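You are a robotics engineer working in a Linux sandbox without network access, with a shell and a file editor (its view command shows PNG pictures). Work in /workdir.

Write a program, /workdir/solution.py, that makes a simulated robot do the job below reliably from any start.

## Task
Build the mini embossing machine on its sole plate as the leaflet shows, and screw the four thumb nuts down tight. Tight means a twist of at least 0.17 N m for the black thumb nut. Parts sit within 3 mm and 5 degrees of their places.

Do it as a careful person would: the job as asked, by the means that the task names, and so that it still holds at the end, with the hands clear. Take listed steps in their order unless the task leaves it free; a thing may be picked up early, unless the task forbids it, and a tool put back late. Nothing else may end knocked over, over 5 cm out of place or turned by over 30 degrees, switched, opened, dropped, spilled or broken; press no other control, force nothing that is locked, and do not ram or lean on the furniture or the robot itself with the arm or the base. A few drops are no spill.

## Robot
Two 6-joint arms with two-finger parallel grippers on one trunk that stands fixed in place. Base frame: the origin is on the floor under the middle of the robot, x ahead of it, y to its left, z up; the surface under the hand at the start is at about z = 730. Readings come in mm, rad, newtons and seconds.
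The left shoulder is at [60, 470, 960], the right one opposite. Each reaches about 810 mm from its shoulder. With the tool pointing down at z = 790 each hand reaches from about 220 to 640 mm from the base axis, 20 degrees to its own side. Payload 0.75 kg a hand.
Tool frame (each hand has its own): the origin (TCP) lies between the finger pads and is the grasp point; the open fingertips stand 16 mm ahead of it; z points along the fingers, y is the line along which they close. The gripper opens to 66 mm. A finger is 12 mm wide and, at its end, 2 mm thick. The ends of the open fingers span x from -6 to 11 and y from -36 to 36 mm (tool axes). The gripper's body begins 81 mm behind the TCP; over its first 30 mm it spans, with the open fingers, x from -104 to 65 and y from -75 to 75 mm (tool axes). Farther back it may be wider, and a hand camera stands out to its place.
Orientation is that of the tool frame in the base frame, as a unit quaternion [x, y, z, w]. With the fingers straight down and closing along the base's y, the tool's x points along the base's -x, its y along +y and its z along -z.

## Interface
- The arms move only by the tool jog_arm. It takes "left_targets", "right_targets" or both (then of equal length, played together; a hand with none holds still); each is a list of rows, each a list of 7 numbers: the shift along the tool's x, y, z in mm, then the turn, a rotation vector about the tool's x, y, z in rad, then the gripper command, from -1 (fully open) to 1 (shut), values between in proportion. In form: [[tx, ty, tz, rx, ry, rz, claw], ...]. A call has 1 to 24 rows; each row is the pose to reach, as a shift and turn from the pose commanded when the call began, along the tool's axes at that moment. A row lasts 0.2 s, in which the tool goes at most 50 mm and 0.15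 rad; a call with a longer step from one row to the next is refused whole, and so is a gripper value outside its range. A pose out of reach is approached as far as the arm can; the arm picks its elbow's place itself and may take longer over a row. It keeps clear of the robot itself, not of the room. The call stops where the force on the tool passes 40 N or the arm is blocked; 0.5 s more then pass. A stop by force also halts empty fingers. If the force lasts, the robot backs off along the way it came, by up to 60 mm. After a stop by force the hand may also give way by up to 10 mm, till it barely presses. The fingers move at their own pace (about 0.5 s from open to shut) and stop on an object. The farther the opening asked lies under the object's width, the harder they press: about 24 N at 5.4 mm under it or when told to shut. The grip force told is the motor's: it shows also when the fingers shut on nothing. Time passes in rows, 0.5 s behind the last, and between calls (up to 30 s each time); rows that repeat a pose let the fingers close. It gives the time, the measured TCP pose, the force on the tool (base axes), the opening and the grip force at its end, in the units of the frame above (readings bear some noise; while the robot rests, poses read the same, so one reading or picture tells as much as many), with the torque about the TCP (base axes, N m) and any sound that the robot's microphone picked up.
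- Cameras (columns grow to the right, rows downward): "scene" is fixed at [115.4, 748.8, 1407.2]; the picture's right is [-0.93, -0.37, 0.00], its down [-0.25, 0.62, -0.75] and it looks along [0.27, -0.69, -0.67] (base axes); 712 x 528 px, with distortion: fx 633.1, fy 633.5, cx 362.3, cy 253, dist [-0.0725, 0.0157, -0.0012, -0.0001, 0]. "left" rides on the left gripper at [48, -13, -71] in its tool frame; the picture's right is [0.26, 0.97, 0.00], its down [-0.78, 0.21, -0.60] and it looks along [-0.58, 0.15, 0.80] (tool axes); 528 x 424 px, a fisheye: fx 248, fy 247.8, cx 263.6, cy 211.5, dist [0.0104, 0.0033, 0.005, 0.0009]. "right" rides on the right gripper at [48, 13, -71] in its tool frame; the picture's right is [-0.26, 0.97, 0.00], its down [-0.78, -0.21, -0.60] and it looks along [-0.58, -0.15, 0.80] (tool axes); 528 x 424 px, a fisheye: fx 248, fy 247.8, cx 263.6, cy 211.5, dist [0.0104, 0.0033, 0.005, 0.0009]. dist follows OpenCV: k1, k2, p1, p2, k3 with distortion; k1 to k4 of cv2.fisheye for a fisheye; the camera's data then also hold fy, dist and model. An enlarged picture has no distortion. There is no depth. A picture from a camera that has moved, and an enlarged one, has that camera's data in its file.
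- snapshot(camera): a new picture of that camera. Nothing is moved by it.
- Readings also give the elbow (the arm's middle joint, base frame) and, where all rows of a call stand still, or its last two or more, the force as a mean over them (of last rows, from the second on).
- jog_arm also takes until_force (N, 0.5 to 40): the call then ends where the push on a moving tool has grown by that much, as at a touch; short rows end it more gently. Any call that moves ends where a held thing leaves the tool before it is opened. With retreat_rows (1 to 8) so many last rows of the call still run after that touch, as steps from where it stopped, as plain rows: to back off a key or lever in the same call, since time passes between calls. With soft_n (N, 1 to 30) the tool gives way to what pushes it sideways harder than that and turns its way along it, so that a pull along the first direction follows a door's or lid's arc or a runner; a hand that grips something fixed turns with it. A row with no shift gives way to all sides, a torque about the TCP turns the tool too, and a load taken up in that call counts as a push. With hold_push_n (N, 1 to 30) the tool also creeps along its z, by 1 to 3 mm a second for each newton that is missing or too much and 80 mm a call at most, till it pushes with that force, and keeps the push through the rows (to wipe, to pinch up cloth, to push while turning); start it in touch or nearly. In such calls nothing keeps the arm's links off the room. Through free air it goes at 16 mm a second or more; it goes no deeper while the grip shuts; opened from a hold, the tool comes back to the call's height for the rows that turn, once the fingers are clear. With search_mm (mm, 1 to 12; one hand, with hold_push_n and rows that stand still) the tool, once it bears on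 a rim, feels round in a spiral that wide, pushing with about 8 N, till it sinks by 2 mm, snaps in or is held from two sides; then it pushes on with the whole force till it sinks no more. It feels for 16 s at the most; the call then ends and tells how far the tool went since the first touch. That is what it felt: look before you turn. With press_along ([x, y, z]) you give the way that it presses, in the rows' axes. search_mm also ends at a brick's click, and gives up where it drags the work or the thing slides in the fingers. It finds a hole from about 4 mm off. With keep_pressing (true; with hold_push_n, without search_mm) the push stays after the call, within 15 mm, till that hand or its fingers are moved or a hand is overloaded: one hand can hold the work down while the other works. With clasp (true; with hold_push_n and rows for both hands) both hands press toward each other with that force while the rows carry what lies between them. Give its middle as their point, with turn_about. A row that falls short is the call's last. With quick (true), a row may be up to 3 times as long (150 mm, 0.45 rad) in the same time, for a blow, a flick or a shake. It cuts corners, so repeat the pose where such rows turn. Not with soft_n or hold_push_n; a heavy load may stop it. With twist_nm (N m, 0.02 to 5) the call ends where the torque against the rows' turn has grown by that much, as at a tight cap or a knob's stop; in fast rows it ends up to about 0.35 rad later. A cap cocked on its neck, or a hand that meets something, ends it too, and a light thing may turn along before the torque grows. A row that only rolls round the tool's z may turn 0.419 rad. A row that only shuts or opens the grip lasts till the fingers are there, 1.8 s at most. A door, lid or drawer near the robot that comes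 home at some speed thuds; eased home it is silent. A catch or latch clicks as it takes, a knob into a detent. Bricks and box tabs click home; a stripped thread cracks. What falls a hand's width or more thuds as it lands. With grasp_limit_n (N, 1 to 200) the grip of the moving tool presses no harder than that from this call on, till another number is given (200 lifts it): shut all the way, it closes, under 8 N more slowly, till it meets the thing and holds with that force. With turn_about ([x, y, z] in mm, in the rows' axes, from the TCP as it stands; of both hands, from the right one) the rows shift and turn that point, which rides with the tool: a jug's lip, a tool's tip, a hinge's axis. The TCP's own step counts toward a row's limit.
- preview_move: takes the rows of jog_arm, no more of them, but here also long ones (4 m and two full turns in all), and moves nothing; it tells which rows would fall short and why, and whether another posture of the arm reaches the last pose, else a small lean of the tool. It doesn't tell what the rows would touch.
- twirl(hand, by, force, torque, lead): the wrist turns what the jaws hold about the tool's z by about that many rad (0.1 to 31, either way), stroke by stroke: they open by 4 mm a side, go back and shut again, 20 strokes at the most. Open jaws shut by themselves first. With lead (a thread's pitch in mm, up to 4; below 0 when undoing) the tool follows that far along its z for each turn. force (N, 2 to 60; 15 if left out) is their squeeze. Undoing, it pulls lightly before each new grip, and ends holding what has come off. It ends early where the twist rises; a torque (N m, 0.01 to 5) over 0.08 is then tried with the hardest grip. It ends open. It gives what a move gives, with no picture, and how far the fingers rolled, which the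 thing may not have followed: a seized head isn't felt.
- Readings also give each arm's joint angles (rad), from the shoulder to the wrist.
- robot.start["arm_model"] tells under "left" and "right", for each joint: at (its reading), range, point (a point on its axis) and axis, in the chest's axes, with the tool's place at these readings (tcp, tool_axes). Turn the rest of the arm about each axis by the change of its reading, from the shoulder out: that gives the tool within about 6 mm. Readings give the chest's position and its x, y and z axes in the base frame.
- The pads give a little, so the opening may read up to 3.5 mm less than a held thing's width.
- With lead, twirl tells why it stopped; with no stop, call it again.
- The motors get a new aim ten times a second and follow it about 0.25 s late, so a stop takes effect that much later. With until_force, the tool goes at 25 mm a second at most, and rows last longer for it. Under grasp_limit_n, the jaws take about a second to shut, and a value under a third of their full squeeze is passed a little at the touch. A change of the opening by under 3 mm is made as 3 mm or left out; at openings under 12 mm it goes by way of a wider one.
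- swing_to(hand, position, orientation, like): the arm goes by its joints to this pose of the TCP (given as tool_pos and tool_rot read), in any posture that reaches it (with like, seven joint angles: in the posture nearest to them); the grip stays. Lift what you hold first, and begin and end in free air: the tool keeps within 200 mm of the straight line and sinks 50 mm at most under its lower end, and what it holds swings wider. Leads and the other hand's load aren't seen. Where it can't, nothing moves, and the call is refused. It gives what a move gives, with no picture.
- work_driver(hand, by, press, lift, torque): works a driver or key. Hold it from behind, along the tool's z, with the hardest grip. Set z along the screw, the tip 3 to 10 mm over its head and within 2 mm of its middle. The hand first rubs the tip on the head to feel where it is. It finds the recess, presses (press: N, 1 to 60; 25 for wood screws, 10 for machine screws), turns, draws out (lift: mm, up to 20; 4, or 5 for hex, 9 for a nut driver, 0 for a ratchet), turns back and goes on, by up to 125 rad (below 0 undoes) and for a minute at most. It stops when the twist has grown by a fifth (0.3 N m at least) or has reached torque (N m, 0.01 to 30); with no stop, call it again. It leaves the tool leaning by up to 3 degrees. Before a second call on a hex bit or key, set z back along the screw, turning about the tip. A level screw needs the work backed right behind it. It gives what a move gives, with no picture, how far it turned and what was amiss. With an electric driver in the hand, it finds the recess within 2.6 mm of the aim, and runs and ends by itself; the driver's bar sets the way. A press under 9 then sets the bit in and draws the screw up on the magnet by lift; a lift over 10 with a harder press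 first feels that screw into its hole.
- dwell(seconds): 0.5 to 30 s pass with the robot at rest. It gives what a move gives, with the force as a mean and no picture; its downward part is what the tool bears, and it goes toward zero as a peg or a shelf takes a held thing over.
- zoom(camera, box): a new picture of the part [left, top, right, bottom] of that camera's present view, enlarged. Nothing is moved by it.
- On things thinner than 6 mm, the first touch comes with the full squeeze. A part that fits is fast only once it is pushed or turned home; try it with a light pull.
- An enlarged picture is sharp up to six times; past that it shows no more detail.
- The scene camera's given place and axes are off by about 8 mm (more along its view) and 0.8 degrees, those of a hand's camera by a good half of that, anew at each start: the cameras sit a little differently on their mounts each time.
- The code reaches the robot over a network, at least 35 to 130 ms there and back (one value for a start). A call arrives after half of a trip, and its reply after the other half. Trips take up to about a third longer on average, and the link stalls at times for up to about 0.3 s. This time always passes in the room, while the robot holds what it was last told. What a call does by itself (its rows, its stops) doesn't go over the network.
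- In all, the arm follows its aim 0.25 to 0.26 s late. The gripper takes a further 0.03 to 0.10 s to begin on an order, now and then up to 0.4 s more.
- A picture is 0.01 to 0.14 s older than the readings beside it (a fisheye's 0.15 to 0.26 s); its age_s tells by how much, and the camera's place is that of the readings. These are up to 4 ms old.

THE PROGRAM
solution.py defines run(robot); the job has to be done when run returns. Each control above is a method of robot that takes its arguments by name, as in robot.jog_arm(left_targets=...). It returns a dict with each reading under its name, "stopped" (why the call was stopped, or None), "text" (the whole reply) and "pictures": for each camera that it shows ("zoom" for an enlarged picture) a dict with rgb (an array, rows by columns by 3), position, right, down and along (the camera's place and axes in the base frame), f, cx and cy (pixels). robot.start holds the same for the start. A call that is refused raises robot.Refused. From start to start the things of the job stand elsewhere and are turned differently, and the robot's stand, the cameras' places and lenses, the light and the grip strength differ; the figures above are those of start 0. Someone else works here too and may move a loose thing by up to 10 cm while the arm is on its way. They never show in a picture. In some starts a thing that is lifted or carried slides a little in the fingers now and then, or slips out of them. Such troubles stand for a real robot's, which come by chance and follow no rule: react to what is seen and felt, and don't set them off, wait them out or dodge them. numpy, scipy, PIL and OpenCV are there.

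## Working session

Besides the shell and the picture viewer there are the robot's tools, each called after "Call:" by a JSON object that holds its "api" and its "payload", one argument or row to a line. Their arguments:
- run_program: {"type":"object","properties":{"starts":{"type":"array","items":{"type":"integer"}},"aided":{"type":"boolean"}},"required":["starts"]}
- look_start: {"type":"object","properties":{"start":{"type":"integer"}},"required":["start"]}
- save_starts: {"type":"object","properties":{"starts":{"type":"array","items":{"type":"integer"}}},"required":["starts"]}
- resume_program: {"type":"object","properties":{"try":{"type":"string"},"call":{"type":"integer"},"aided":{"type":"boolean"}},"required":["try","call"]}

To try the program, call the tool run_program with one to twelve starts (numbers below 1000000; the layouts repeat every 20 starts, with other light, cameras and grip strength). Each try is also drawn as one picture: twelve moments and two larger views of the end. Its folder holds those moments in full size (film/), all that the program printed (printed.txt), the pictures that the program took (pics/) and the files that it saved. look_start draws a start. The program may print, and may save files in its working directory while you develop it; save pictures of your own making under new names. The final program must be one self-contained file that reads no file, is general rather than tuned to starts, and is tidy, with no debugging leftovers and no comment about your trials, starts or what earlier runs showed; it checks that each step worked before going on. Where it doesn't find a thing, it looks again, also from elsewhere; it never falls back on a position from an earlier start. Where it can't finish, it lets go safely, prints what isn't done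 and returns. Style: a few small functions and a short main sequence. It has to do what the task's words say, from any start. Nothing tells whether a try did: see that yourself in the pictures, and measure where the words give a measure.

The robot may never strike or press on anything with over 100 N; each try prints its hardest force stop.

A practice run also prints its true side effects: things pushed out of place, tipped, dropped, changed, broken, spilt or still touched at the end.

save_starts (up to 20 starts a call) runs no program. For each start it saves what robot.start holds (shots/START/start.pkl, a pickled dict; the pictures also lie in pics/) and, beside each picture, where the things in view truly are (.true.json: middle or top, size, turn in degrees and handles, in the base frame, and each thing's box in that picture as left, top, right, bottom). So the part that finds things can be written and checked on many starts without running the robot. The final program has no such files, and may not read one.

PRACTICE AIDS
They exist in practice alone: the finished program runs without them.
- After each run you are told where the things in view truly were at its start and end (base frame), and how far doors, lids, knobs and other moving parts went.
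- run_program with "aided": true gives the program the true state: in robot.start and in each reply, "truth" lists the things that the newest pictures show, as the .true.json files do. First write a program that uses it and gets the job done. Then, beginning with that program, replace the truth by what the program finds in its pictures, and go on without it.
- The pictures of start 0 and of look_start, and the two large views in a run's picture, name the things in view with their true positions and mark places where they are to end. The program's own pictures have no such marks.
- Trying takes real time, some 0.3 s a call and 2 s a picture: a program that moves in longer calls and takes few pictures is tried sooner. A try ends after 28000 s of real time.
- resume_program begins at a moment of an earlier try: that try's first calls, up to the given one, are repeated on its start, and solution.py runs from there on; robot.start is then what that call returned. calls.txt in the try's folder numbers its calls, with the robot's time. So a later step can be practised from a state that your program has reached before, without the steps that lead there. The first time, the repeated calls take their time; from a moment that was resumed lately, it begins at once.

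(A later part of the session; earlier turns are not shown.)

Call:
{"api": "run_program", "payload": {
  "starts": [280,281,283,286,287,289,292,294,297,299],
  "aided": false
}}

```text
start 280: the program ran to its end; ended at 1825 s after 1004 calls; force stops 0; side effects: none; picture: runs/040_start280/film.png
truly, at the start (base frame, mm): teal bearing block middle [291.0, 74.0, 757.0], turned -5.0 degrees; teal bearing block middle [495.0, -109.0, 757.0], turned 16.0 degrees; cream bearing block middle [515.0, 108.0, 768.0], turned -50.0 degrees; cream bearing block middle [379.0, 214.0, 768.0], turned 155.0 degrees; orange bearing block middle [530.0, 201.0, 759.0], turned -26.0 degrees; orange bearing block middle [409.0, 311.0, 759.0], turned -7.0 degrees; plain steel roller middle [506.0, -245.0, 769.0], turned -90.0 degrees; roller with crank middle [435.0, -261.0, 780.0], turned -90.0 degrees; cream feed bed middle [537.0, 308.0, 762.0], turned -135.0 degrees; cream feed bed middle [372.0, 404.0, 754.0], turned 86.0 degrees; teal machine hood middle [315.0, -170.0, 768.0], turned -90.0 degrees; black thumb nut middle [342.0, -401.0, 740.0], turned 149.0 degrees; black thumb nut middle [410.0, -397.0, 740.0], turned 100.0 degrees; black thumb nut middle [394.0, -214.0, 757.0], turned -91.0 degrees; black thumb nut middle [338.0, -349.0, 757.0], turned 78.0 degrees; sole plate middle [415.0, 5.0, 802.0], turned -90.0 degrees
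truly, at the end (base frame, mm): teal bearing block middle [415.0, 51.0, 767.0], turned 90.0 degrees; teal bearing block middle [415.0, -41.0, 767.0], turned -90.0 degrees; cream bearing block middle [415.0, -42.0, 798.0], turned -90.0 degrees; cream bearing block middle [415.0, 51.0, 798.0], turned 90.0 degrees; orange bearing block middle [415.0, -41.0, 831.0], turned -90.0 degrees; orange bearing block middle [415.0, 51.0, 831.0], turned -90.0 degrees; plain steel roller middle [415.0, 5.0, 776.0], turned 90.0 degrees; roller with crank middle [416.0, -12.0, 802.0], turned -90.0 degrees; cream feed bed middle [456.0, 5.0, 772.0], turned -90.0 degrees; cream feed bed middle [375.0, 5.0, 772.0], turned 90.0 degrees; teal machine hood middle [415.0, 5.0, 855.0], turned 90.0 degrees; black thumb nut middle [443.0, -41.0, 859.0], turned -65.0 degrees; black thumb nut middle [444.0, 51.0, 859.0], turned 42.0 degrees; black thumb nut middle [388.0, 51.0, 859.0], turned 142.0 degrees; black thumb nut middle [387.0, -41.0, 859.0], turned -159.0 degrees; yellow t-shirt middle [585.0, 516.0, 758.0], its own corners (two of the hem, then the upper outer ends) [[648.0, 498.0, 732.0], [619.0, 585.0, 732.0], [589.0, 612.0, 731.0], [629.0, 434.0, 731.0]], the middle of its top edge [485.0, 537.0, 732.0], 21% lying open
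Trying again: the teal bearing block is not where it was seen.

start 281: the program ran to its end; ended at 1981 s after 1112 calls; force stops 0; side effects: none; picture: runs/040_start281/film.png
truly, at the start (base frame, mm): teal bearing block middle [364.0, 160.0, 757.0], turned 112.0 degrees; teal bearing block middle [627.0, 9.0, 757.0], turned 166.0 degrees; cream bearing block middle [590.0, 85.0, 768.0], turned 96.0 degrees; cream bearing block middle [492.0, 221.0, 768.0], turned -51.0 degrees; orange bearing block middle [516.0, 375.0, 756.0], turned -1.0 degrees; orange bearing block middle [418.0, 283.0, 759.0], turned 89.0 degrees; plain steel roller middle [606.0, -245.0, 769.0], turned -90.0 degrees; roller with crank middle [535.0, -261.0, 780.0], turned -90.0 degrees; cream feed bed middle [631.0, 280.0, 762.0], turned 7.0 degrees; cream feed bed middle [407.0, 397.0, 753.0], turned -3.0 degrees; teal machine hood middle [415.0, -170.0, 768.0], turned -90.0 degrees; black thumb nut middle [495.0, -315.0, 757.0], turned -13.0 degrees; black thumb nut middle [541.0, -382.0, 742.0], turned 155.0 degrees; black thumb nut middle [490.0, -360.0, 757.0], turned 96.0 degrees; black thumb nut middle [439.0, -412.0, 740.0], turned 173.0 degrees; sole plate middle [515.0, 5.0, 802.0], turned -90.0 degrees
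truly, at the end (base frame, mm): teal bearing block middle [515.0, 52.0, 767.0], turned -90.0 degrees; teal bearing block middle [515.0, -41.0, 767.0], turned 90.0 degrees; cream bearing block middle [515.0, -41.0, 798.0], turned -90.0 degrees; cream bearing block middle [516.0, 51.0, 798.0], turned -90.0 degrees; orange bearing block middle [516.0, 51.0, 831.0], turned -91.0 degrees; orange bearing block middle [515.0, -40.0, 831.0], turned 90.0 degrees; plain steel roller middle [515.0, 6.0, 776.0], turned 90.0 degrees; roller with crank middle [515.0, -10.0, 802.0], turned -91.0 degrees; cream feed bed middle [556.0, 4.0, 772.0], turned -90.0 degrees; cream feed bed middle [474.0, 5.0, 772.0], turned 90.0 degrees; teal machine hood middle [515.0, 4.0, 855.0], turned -90.0 degrees; black thumb nut middle [487.0, 51.0, 859.0], turned -83.0 degrees; black thumb nut middle [487.0, -41.0, 859.0], turned 165.0 degrees; black thumb nut middle [543.0, 51.0, 859.0], turned 26.0 degrees; black thumb nut middle [543.0, -41.0, 859.0], turned -82.0 degrees; yellow t-shirt middle [685.0, 516.0, 758.0], its own corners (two of the hem, then the upper outer ends) [[748.0, 498.0, 732.0], [719.0, 585.0, 732.0], [689.0, 612.0, 731.0], [729.0, 434.0, 731.0]], the middle of its top edge [585.0, 537.0, 732.0], 21% lying open
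Trying again: the teal bearing block is not where it was seen.
Trying again: the thumb nut is not where it was seen.

start 283: the program ran to its end; ended at 2093 s after 1114 calls; force stops 0; side effects: none; picture: runs/040_start283/film.png
truly, at the start (base frame, mm): teal bearing block middle [298.0, -103.0, 757.0], turned 12.0 degrees; teal bearing block middle [493.0, -188.0, 757.0], turned 78.0 degrees; cream bearing block middle [558.0, 74.0, 768.0], turned 106.0 degrees; cream bearing block middle [337.0, 239.0, 768.0], turned -98.0 degrees; orange bearing block middle [467.0, 273.0, 759.0], turned 160.0 degrees; orange bearing block middle [380.0, 145.0, 759.0], turned -90.0 degrees; plain steel roller middle [556.0, -295.0, 769.0], turned -90.0 degrees; roller with crank middle [485.0, -311.0, 780.0], turned -90.0 degrees; cream feed bed middle [465.0, 143.0, 762.0], turned -174.0 degrees; cream feed bed middle [389.0, 375.0, 745.0], turned 22.0 degrees; teal machine hood middle [365.0, -220.0, 768.0], turned -90.0 degrees; black thumb nut middle [378.0, -444.0, 740.0], turned 76.0 degrees; black thumb nut middle [382.0, -398.0, 757.0], turned -151.0 degrees; black thumb nut middle [327.0, -479.0, 740.0], turned -41.0 degrees; black thumb nut middle [347.0, -350.0, 757.0], turned -153.0 degrees; sole plate middle [465.0, -45.0, 802.0], turned -90.0 degrees
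truly, at the end (base frame, mm): teal bearing block middle [465.0, 2.0, 767.0], turned -90.0 degrees; teal bearing block middle [465.0, -91.0, 767.0], turned 90.0 degrees; cream bearing block middle [465.0, -90.0, 798.0], turned -91.0 degrees; cream bearing block middle [466.0, 2.0, 798.0], turned 90.0 degrees; orange bearing block middle [466.0, 2.0, 831.0], turned -90.0 degrees; orange bearing block middle [465.0, -91.0, 831.0], turned -90.0 degrees; plain steel roller middle [465.0, -45.0, 776.0], turned -90.0 degrees; roller with crank middle [464.0, -61.0, 802.0], turned -90.0 degrees; cream feed bed middle [506.0, -46.0, 772.0], turned -90.0 degrees; cream feed bed middle [424.0, -45.0, 772.0], turned 90.0 degrees; teal machine hood middle [465.0, -45.0, 855.0], turned 90.0 degrees; black thumb nut middle [493.0, 1.0, 859.0], turned 0.0 degrees; black thumb nut middle [437.0, -91.0, 859.0], turned -31.0 degrees; black thumb nut middle [493.0, -91.0, 859.0], turned -90.0 degrees; black thumb nut middle [437.0, 1.0, 859.0], turned -12.0 degrees; yellow t-shirt middle [635.0, 466.0, 758.0], its own corners (two of the hem, then the upper outer ends) [[698.0, 448.0, 732.0], [669.0, 535.0, 732.0], [639.0, 562.0, 731.0], [679.0, 384.0, 731.0]], the middle of its top edge [535.0, 487.0, 732.0], 21% lying open
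Trying again: the left arm was stopped on its way.
Trying again: the orange bearing block slipped out of the fingers.
Trying again: the fingers missed the orange bearing block.

start 286: the program ran to its end; ended at 1793 s after 932 calls; force stops 0; side effects: none; picture: runs/040_start286/film.png
truly, at the start (base frame, mm): teal bearing block middle [344.0, 58.0, 757.0], turned -54.0 degrees; teal bearing block middle [624.0, -298.0, 740.0], turned 167.0 degrees; cream bearing block middle [591.0, 134.0, 768.0], turned -11.0 degrees; cream bearing block middle [332.0, 234.0, 768.0], turned 106.0 degrees; orange bearing block middle [452.0, 254.0, 759.0], turned 178.0 degrees; orange bearing block middle [380.0, 195.0, 759.0], turned -90.0 degrees; plain steel roller middle [556.0, -245.0, 769.0], turned -90.0 degrees; roller with crank middle [485.0, -261.0, 780.0], turned -90.0 degrees; cream feed bed middle [467.0, 405.0, 749.0], turned -165.0 degrees; cream feed bed middle [328.0, 393.0, 757.0], turned 110.0 degrees; teal machine hood middle [365.0, -170.0, 768.0], turned -90.0 degrees; black thumb nut middle [322.0, -396.0, 740.0], turned -170.0 degrees; black thumb nut middle [539.0, -357.0, 757.0], turned -170.0 degrees; black thumb nut middle [401.0, -412.0, 740.0], turned -91.0 degrees; black thumb nut middle [344.0, -293.0, 757.0], turned 135.0 degrees; sole plate middle [465.0, 5.0, 802.0], turned -90.0 degrees
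truly, at the end (base frame, mm): teal bearing block middle [465.0, 51.0, 767.0], turned -90.0 degrees; teal bearing block middle [465.0, -41.0, 767.0], turned 90.0 degrees; cream bearing block middle [465.0, -40.0, 798.0], turned 90.0 degrees; cream bearing block middle [465.0, 52.0, 798.0], turned -90.0 degrees; orange bearing block middle [465.0, 52.0, 831.0], turned 90.0 degrees; orange bearing block middle [465.0, -40.0, 831.0], turned 90.0 degrees; plain steel roller middle [465.0, 6.0, 776.0], turned 89.0 degrees; roller with crank middle [465.0, -10.0, 802.0], turned -90.0 degrees; cream feed bed middle [424.0, 6.0, 772.0], turned 90.0 degrees; cream feed bed middle [506.0, 5.0, 772.0], turned -90.0 degrees; teal machine hood middle [465.0, 6.0, 855.0], turned 90.0 degrees; black thumb nut middle [493.0, -41.0, 859.0], turned 4.0 degrees; black thumb nut middle [437.0, -41.0, 859.0], turned 154.0 degrees; black thumb nut middle [493.0, 51.0, 859.0], turned 168.0 degrees; black thumb nut middle [437.0, 51.0, 859.0], turned -118.0 degrees; yellow t-shirt middle [635.0, 516.0, 758.0], its own corners (two of the hem, then the upper outer ends) [[698.0, 498.0, 732.0], [669.0, 585.0, 732.0], [639.0, 612.0, 731.0], [679.0, 434.0, 731.0]], the middle of its top edge [535.0, 537.0, 732.0], 21% lying open

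start 287: the program ran to its end; ended at 1892 s after 1038 calls; force stops 1, the hardest at 40 N; side effects: none; picture: runs/040_start287/film.png
truly, at the start (base frame, mm): teal bearing block middle [364.0, 159.0, 757.0], turned 19.0 degrees; teal bearing block middle [676.0, -296.0, 737.0], turned 15.0 degrees; cream bearing block middle [543.0, 139.0, 768.0], turned 145.0 degrees; cream bearing block middle [574.0, 249.0, 768.0], turned -117.0 degrees; orange bearing block middle [641.0, 307.0, 759.0], turned -167.0 degrees; orange bearing block middle [469.0, 361.0, 759.0], turned 30.0 degrees; plain steel roller middle [606.0, -245.0, 769.0], turned -90.0 degrees; roller with crank middle [535.0, -261.0, 780.0], turned -90.0 degrees; cream feed bed middle [563.0, 351.0, 762.0], turned 55.0 degrees; cream feed bed middle [387.0, 339.0, 762.0], turned 173.0 degrees; teal machine hood middle [415.0, -170.0, 768.0], turned -90.0 degrees; black thumb nut middle [479.0, -401.0, 740.0], turned -158.0 degrees; black thumb nut middle [606.0, -352.0, 757.0], turned -139.0 degrees; black thumb nut middle [422.0, -292.0, 757.0], turned 87.0 degrees; black thumb nut middle [422.0, -401.0, 740.0], turned 21.0 degrees; sole plate middle [515.0, 5.0, 802.0], turned -90.0 degrees
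truly, at the end (base frame, mm): teal bearing block middle [515.0, -40.0, 767.0], turned 90.0 degrees; teal bearing block middle [516.0, 52.0, 767.0], turned -90.0 degrees; cream bearing block middle [515.0, -40.0, 798.0], turned 90.0 degrees; cream bearing block middle [516.0, 52.0, 798.0], turned -90.0 degrees; orange bearing block middle [515.0, -40.0, 831.0], turned -90.0 degrees; orange bearing block middle [516.0, 51.0, 831.0], turned -91.0 degrees; plain steel roller middle [516.0, 6.0, 776.0], turned -91.0 degrees; roller with crank middle [516.0, -10.0, 802.0], turned -90.0 degrees; cream feed bed middle [474.0, 6.0, 772.0], turned 90.0 degrees; cream feed bed middle [556.0, 5.0, 772.0], turned -90.0 degrees; teal machine hood middle [516.0, 5.0, 855.0], turned -90.0 degrees; black thumb nut middle [543.0, 51.0, 859.0], turned -6.0 degrees; black thumb nut middle [487.0, -41.0, 859.0], turned -161.0 degrees; black thumb nut middle [487.0, 51.0, 859.0], turned 11.0 degrees; black thumb nut middle [543.0, -41.0, 859.0], turned -40.0 degrees; yellow t-shirt middle [685.0, 516.0, 758.0], its own corners (two of the hem, then the upper outer ends) [[748.0, 498.0, 732.0], [719.0, 585.0, 732.0], [689.0, 612.0, 731.0], [729.0, 434.0, 731.0]], the middle of its top edge [585.0, 537.0, 732.0], 21% lying open
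Trying again: the fingers missed the teal bearing block.
Trying again: the fingers missed the teal bearing block.
Trying again: the fingers missed the cream bearing block.

start 289: the program ran to its end; ended at 2054 s after 1074 calls; force stops 0; side effects: none; picture: runs/040_start289/film.png
truly, at the start (base frame, mm): teal bearing block middle [347.0, 39.0, 757.0], turned 7.0 degrees; teal bearing block middle [585.0, -130.0, 757.0], turned -90.0 degrees; cream bearing block middle [540.0, 115.0, 768.0], turned 41.0 degrees; cream bearing block middle [492.0, 246.0, 768.0], turned -142.0 degrees; orange bearing block middle [467.0, 390.0, 754.0], turned -161.0 degrees; orange bearing block middle [532.0, 346.0, 759.0], turned -79.0 degrees; plain steel roller middle [606.0, -245.0, 769.0], turned -90.0 degrees; roller with crank middle [535.0, -261.0, 780.0], turned -90.0 degrees; cream feed bed middle [641.0, 338.0, 762.0], turned 34.0 degrees; cream feed bed middle [398.0, 330.0, 762.0], turned -31.0 degrees; teal machine hood middle [415.0, -170.0, 768.0], turned -90.0 degrees; black thumb nut middle [477.0, -267.0, 757.0], turned 130.0 degrees; black thumb nut middle [509.0, -385.0, 740.0], turned -131.0 degrees; black thumb nut middle [596.0, -328.0, 757.0], turned 34.0 degrees; black thumb nut middle [458.0, -452.0, 742.0], turned -28.0 degrees; embossing machine board middle [490.0, 5.0, 764.0], turned -90.0 degrees
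truly, at the end (base frame, mm): teal bearing block middle [515.0, 52.0, 767.0], turned 90.0 degrees; teal bearing block middle [514.0, -40.0, 767.0], turned -90.0 degrees; cream bearing block middle [515.0, -40.0, 798.0], turned 90.0 degrees; cream bearing block middle [516.0, 52.0, 798.0], turned 90.0 degrees; orange bearing block middle [516.0, 52.0, 831.0], turned 90.0 degrees; orange bearing block middle [515.0, -40.0, 831.0], turned -90.0 degrees; plain steel roller middle [515.0, 6.0, 776.0], turned 90.0 degrees; roller with crank middle [515.0, -10.0, 802.0], turned -91.0 degrees; cream feed bed middle [474.0, 6.0, 772.0], turned 89.0 degrees; cream feed bed middle [556.0, 4.0, 772.0], turned -91.0 degrees; teal machine hood middle [514.0, 6.0, 855.0], turned -90.0 degrees; black thumb nut middle [487.0, 51.0, 859.0], turned -160.0 degrees; black thumb nut middle [543.0, -41.0, 859.0], turned -179.0 degrees; black thumb nut middle [487.0, -41.0, 859.0], turned 21.0 degrees; black thumb nut middle [543.0, 51.0, 859.0], turned 147.0 degrees; yellow t-shirt middle [685.0, 516.0, 758.0], its own corners (two of the hem, then the upper outer ends) [[748.0, 498.0, 732.0], [719.0, 585.0, 732.0], [689.0, 612.0, 731.0], [729.0, 434.0, 731.0]], the middle of its top edge [585.0, 537.0, 732.0], 21% lying open

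start 292: the program ran to its end; ended at 2043 s after 1113 calls; force stops 0; side effects: none; picture: runs/040_start292/film.png
truly, at the start (base frame, mm): teal bearing block middle [335.0, 101.0, 757.0], turned 94.0 degrees; teal bearing block middle [624.0, -361.0, 750.0], turned -57.0 degrees; cream bearing block middle [579.0, 31.0, 768.0], turned -11.0 degrees; cream bearing block middle [481.0, 303.0, 768.0], turned 75.0 degrees; orange bearing block middle [506.0, 191.0, 759.0], turned -34.0 degrees; orange bearing block middle [422.0, 147.0, 759.0], turned 37.0 degrees; plain steel roller middle [556.0, -295.0, 769.0], turned -90.0 degrees; roller with crank middle [485.0, -311.0, 780.0], turned -90.0 degrees; cream feed bed middle [589.0, 245.0, 762.0], turned 153.0 degrees; cream feed bed middle [326.0, 260.0, 762.0], turned -52.0 degrees; teal machine hood middle [365.0, -220.0, 768.0], turned -90.0 degrees; black thumb nut middle [448.0, -456.0, 740.0], turned -144.0 degrees; black thumb nut middle [442.0, -352.0, 757.0], turned 10.0 degrees; black thumb nut middle [313.0, -430.0, 740.0], turned 107.0 degrees; black thumb nut middle [342.0, -361.0, 757.0], turned -23.0 degrees; sole plate middle [465.0, -45.0, 802.0], turned -90.0 degrees
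truly, at the end (base frame, mm): teal bearing block middle [464.0, 2.0, 767.0], turned -90.0 degrees; teal bearing block middle [465.0, -90.0, 767.0], turned -90.0 degrees; cream bearing block middle [465.0, -90.0, 798.0], turned -90.0 degrees; cream bearing block middle [465.0, 2.0, 798.0], turned 90.0 degrees; orange bearing block middle [465.0, 2.0, 831.0], turned -90.0 degrees; orange bearing block middle [465.0, -90.0, 831.0], turned 90.0 degrees; plain steel roller middle [464.0, -44.0, 776.0], turned -90.0 degrees; roller with crank middle [464.0, -60.0, 802.0], turned -90.0 degrees; cream feed bed middle [505.0, -45.0, 772.0], turned -91.0 degrees; cream feed bed middle [424.0, -45.0, 772.0], turned 90.0 degrees; teal machine hood middle [464.0, -44.0, 855.0], turned 90.0 degrees; black thumb nut middle [493.0, -91.0, 859.0], turned 7.0 degrees; black thumb nut middle [437.0, 1.0, 859.0], turned -13.0 degrees; black thumb nut middle [493.0, 1.0, 859.0], turned -115.0 degrees; black thumb nut middle [437.0, -91.0, 859.0], turned 91.0 degrees; yellow t-shirt middle [635.0, 466.0, 758.0], its own corners (two of the hem, then the upper outer ends) [[698.0, 448.0, 732.0], [669.0, 535.0, 732.0], [639.0, 562.0, 731.0], [679.0, 384.0, 731.0]], the middle of its top edge [535.0, 487.0, 732.0], 21% lying open
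Trying again: the cream bearing block slipped out of the fingers.
Trying again: the thumb nut is not where it was seen.

start 294: the program ran to its end; ended at 1851 s after 1063 calls; force stops 1, the hardest at 40 N; side effects: none; picture: runs/040_start294/film.png
truly, at the start (base frame, mm): teal bearing block middle [448.0, 106.0, 757.0], turned -95.0 degrees; teal bearing block middle [597.0, -88.0, 757.0], turned 65.0 degrees; cream bearing block middle [629.0, 154.0, 768.0], turned 9.0 degrees; cream bearing block middle [430.0, 250.0, 768.0], turned -90.0 degrees; orange bearing block middle [378.0, 407.0, 742.0], turned -92.0 degrees; orange bearing block middle [544.0, 230.0, 759.0], turned 74.0 degrees; plain steel roller middle [606.0, -245.0, 769.0], turned -90.0 degrees; roller with crank middle [535.0, -261.0, 780.0], turned -90.0 degrees; cream feed bed middle [571.0, 354.0, 762.0], turned 160.0 degrees; cream feed bed middle [475.0, 357.0, 762.0], turned -54.0 degrees; teal machine hood middle [415.0, -170.0, 768.0], turned -90.0 degrees; black thumb nut middle [482.0, -277.0, 757.0], turned -123.0 degrees; black thumb nut middle [419.0, -347.0, 757.0], turned 88.0 degrees; black thumb nut middle [635.0, -330.0, 757.0], turned 58.0 degrees; black thumb nut middle [386.0, -388.0, 740.0], turned 119.0 degrees; sole plate middle [515.0, 5.0, 802.0], turned -90.0 degrees
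truly, at the end (base frame, mm): teal bearing block middle [514.0, 52.0, 767.0], turned -90.0 degrees; teal bearing block middle [515.0, -41.0, 767.0], turned 90.0 degrees; cream bearing block middle [515.0, -40.0, 798.0], turned 90.0 degrees; cream bearing block middle [514.0, 52.0, 798.0], turned 90.0 degrees; orange bearing block middle [515.0, 52.0, 831.0], turned 90.0 degrees; orange bearing block middle [515.0, -40.0, 831.0], turned 90.0 degrees; plain steel roller middle [514.0, 6.0, 776.0], turned 90.0 degrees; roller with crank middle [514.0, -9.0, 802.0], turned -90.0 degrees; cream feed bed middle [555.0, 6.0, 772.0], turned -90.0 degrees; cream feed bed middle [474.0, 6.0, 772.0], turned 91.0 degrees; teal machine hood middle [515.0, 6.0, 855.0], turned -90.0 degrees; black thumb nut middle [487.0, 52.0, 859.0], turned -53.0 degrees; black thumb nut middle [543.0, 51.0, 859.0], turned 19.0 degrees; black thumb nut middle [487.0, -40.0, 859.0], turned 56.0 degrees; black thumb nut middle [543.0, -41.0, 859.0], turned 39.0 degrees; yellow t-shirt middle [685.0, 516.0, 758.0], its own corners (two of the hem, then the upper outer ends) [[748.0, 498.0, 732.0], [719.0, 585.0, 732.0], [689.0, 612.0, 731.0], [729.0, 434.0, 731.0]], the middle of its top edge [585.0, 537.0, 732.0], 21% lying open

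start 297: the program ran to its end; ended at 1950 s after 1061 calls; force stops 1, the hardest at 40 N; side effects: none; picture: runs/040_start297/film.png
truly, at the start (base frame, mm): teal bearing block middle [298.0, 76.0, 757.0], turned -10.0 degrees; teal bearing block middle [504.0, -101.0, 757.0], turned -39.0 degrees; cream bearing block middle [556.0, 114.0, 768.0], turned 14.0 degrees; cream bearing block middle [368.0, 226.0, 768.0], turned 95.0 degrees; orange bearing block middle [529.0, 356.0, 759.0], turned 107.0 degrees; orange bearing block middle [563.0, 188.0, 760.0], turned -102.0 degrees; plain steel roller middle [556.0, -245.0, 769.0], turned -90.0 degrees; roller with crank middle [485.0, -261.0, 780.0], turned -90.0 degrees; cream feed bed middle [486.0, 262.0, 762.0], turned 126.0 degrees; cream feed bed middle [328.0, 362.0, 762.0], turned -119.0 degrees; teal machine hood middle [365.0, -170.0, 768.0], turned -90.0 degrees; black thumb nut middle [384.0, -387.0, 740.0], turned 35.0 degrees; black thumb nut middle [376.0, -267.0, 757.0], turned 150.0 degrees; black thumb nut middle [493.0, -477.0, 740.0], turned 22.0 degrees; black thumb nut middle [295.0, -412.0, 740.0], turned 41.0 degrees; sole plate middle [465.0, 5.0, 802.0], turned -90.0 degrees
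truly, at the end (base frame, mm): teal bearing block middle [465.0, 52.0, 767.0], turned -90.0 degrees; teal bearing block middle [464.0, -40.0, 767.0], turned -90.0 degrees; cream bearing block middle [464.0, -40.0, 798.0], turned 90.0 degrees; cream bearing block middle [465.0, 52.0, 798.0], turned -90.0 degrees; orange bearing block middle [465.0, 52.0, 831.0], turned 90.0 degrees; orange bearing block middle [464.0, -40.0, 831.0], turned -90.0 degrees; plain steel roller middle [465.0, 5.0, 776.0], turned 90.0 degrees; roller with crank middle [465.0, -10.0, 802.0], turned -90.0 degrees; cream feed bed middle [506.0, 5.0, 772.0], turned -91.0 degrees; cream feed bed middle [424.0, 6.0, 772.0], turned 89.0 degrees; teal machine hood middle [465.0, 6.0, 855.0], turned 89.0 degrees; black thumb nut middle [437.0, -41.0, 859.0], turned 179.0 degrees; black thumb nut middle [437.0, 51.0, 859.0], turned 53.0 degrees; black thumb nut middle [493.0, 51.0, 859.0], turned -117.0 degrees; black thumb nut middle [493.0, -41.0, 859.0], turned -149.0 degrees; yellow t-shirt middle [635.0, 516.0, 758.0], its own corners (two of the hem, then the upper outer ends) [[698.0, 498.0, 732.0], [669.0, 585.0, 732.0], [639.0, 612.0, 731.0], [679.0, 434.0, 731.0]], the middle of its top edge [535.0, 537.0, 732.0], 21% lying open

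start 299: the program ran to its end; ended at 1758 s after 962 calls; force stops 1, the hardest at 40 N; side effects: none; picture: runs/040_start299/film.png
truly, at the start (base frame, mm): teal bearing block middle [370.0, -18.0, 757.0], turned -171.0 degrees; teal bearing block middle [589.0, -97.0, 757.0], turned 139.0 degrees; cream bearing block middle [585.0, 140.0, 768.0], turned -90.0 degrees; cream bearing block middle [445.0, 283.0, 768.0], turned -41.0 degrees; orange bearing block middle [392.0, 367.0, 759.0], turned 161.0 degrees; orange bearing block middle [516.0, 201.0, 759.0], turned -19.0 degrees; plain steel roller middle [606.0, -245.0, 769.0], turned -90.0 degrees; roller with crank middle [535.0, -261.0, 780.0], turned -90.0 degrees; cream feed bed middle [517.0, 393.0, 757.0], turned 137.0 degrees; cream feed bed middle [672.0, 311.0, 755.0], turned -60.0 degrees; teal machine hood middle [415.0, -170.0, 768.0], turned -90.0 degrees; black thumb nut middle [485.0, -225.0, 757.0], turned -179.0 degrees; black thumb nut middle [513.0, -385.0, 740.0], turned 151.0 degrees; black thumb nut middle [359.0, -303.0, 757.0], turned 12.0 degrees; black thumb nut middle [390.0, -352.0, 757.0], turned -102.0 degrees; embossing machine board middle [490.0, 5.0, 764.0], turned -90.0 degrees
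truly, at the end (base frame, mm): teal bearing block middle [515.0, 51.0, 767.0], turned -90.0 degrees; teal bearing block middle [515.0, -41.0, 767.0], turned 90.0 degrees; cream bearing block middle [515.0, -41.0, 798.0], turned -90.0 degrees; cream bearing block middle [515.0, 50.0, 798.0], turned 90.0 degrees; orange bearing block middle [515.0, 51.0, 831.0], turned -90.0 degrees; orange bearing block middle [515.0, -41.0, 831.0], turned 90.0 degrees; plain steel roller middle [515.0, 5.0, 776.0], turned -89.0 degrees; roller with crank middle [515.0, -11.0, 802.0], turned -90.0 degrees; cream feed bed middle [474.0, 5.0, 772.0], turned 89.0 degrees; cream feed bed middle [555.0, 4.0, 772.0], turned -90.0 degrees; teal machine hood middle [515.0, 5.0, 855.0], turned -90.0 degrees; black thumb nut middle [487.0, 51.0, 859.0], turned -125.0 degrees; black thumb nut middle [543.0, -41.0, 859.0], turned 94.0 degrees; black thumb nut middle [487.0, -41.0, 859.0], turned 117.0 degrees; black thumb nut middle [543.0, 51.0, 859.0], turned -1.0 degrees; yellow t-shirt middle [685.0, 516.0, 758.0], its own corners (two of the hem, then the upper outer ends) [[748.0, 498.0, 732.0], [719.0, 585.0, 732.0], [689.0, 612.0, 731.0], [729.0, 434.0, 731.0]], the middle of its top edge [585.0, 537.0, 732.0], 21% lying open
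Trying again: the teal bearing block is not where it was seen.
```

```bash
cd /workdir && cmp solution.py runs/040_start280/solution.py && cmp solution.py final_040.py && echo "solution.py is the file run in 040"; grep -n "^import\|^from" solution.py | tr '\n' ' '; echo; grep -c -i "open(\|pickle\|truth\|DEV\b" solution.py; grep -l "not tight\|Stopped" runs/040_start*/printed.txt; cat runs/040_start*/printed.txt | sort | uniq -c
```

```text
solution.py is the file run in 040
7:import collections 8:import contextlib 9:import functools 10:import itertools 11:import types 13:import cv2 14:import numpy as np 15:from numpy.linalg import inv, norm 16:from scipy.optimize import least_squares 17:from scipy.spatial import ConvexHull, KDTree 18:from scipy.spatial.transform import Rotation 
0
      1 Trying again: the cream bearing block slipped out of the fingers.
      1 Trying again: the fingers missed the cream bearing block.
      1 Trying again: the fingers missed the orange bearing block.
      2 Trying again: the fingers missed the teal bearing block.
      1 Trying again: the left arm was stopped on its way.
      1 Trying again: the orange bearing block slipped out of the fingers.
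      3 Trying again: the teal bearing block is not where it was seen.
      2 Trying again: the thumb nut is not where it was seen.
```

View /workdir/runs/040_start283/film.png

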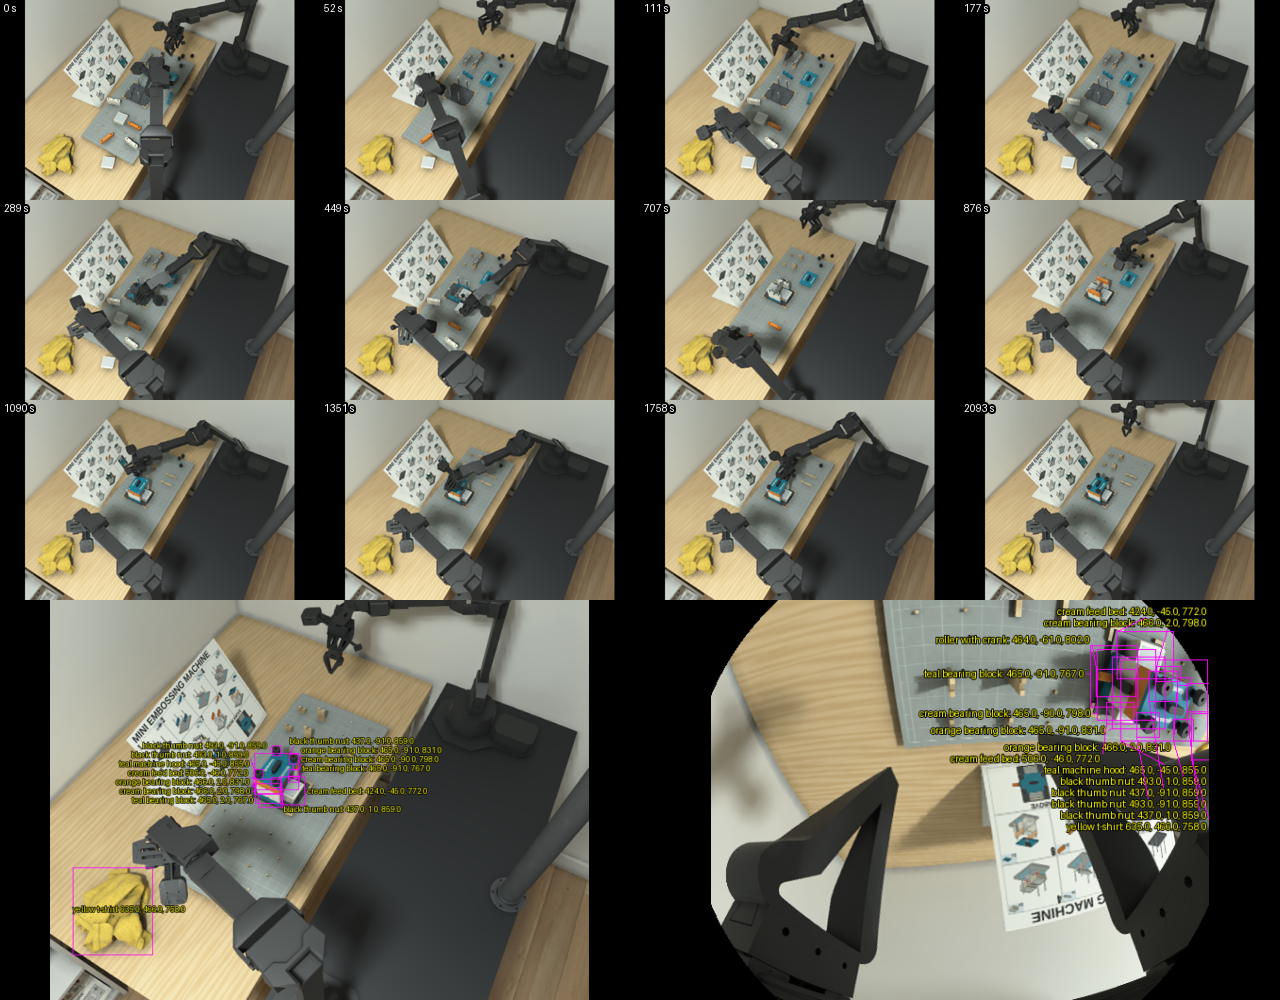

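```bash
cd /workdir && cmp solution.py final_040.py && echo same && python3 -m py_compile solution.py && echo compiles && wc -l solution.py && grep -nE "open\(|pickle|truth|imwrite|\.save\(" solution.py; ls -d runs/04* 2>/dev/null
```

```text
same
compiles
1792 solution.py
runs/040_start280
runs/040_start281
runs/040_start283
runs/040_start286
runs/040_start287
runs/040_start289
runs/040_start292
runs/040_start294
runs/040_start297
runs/040_start299
```

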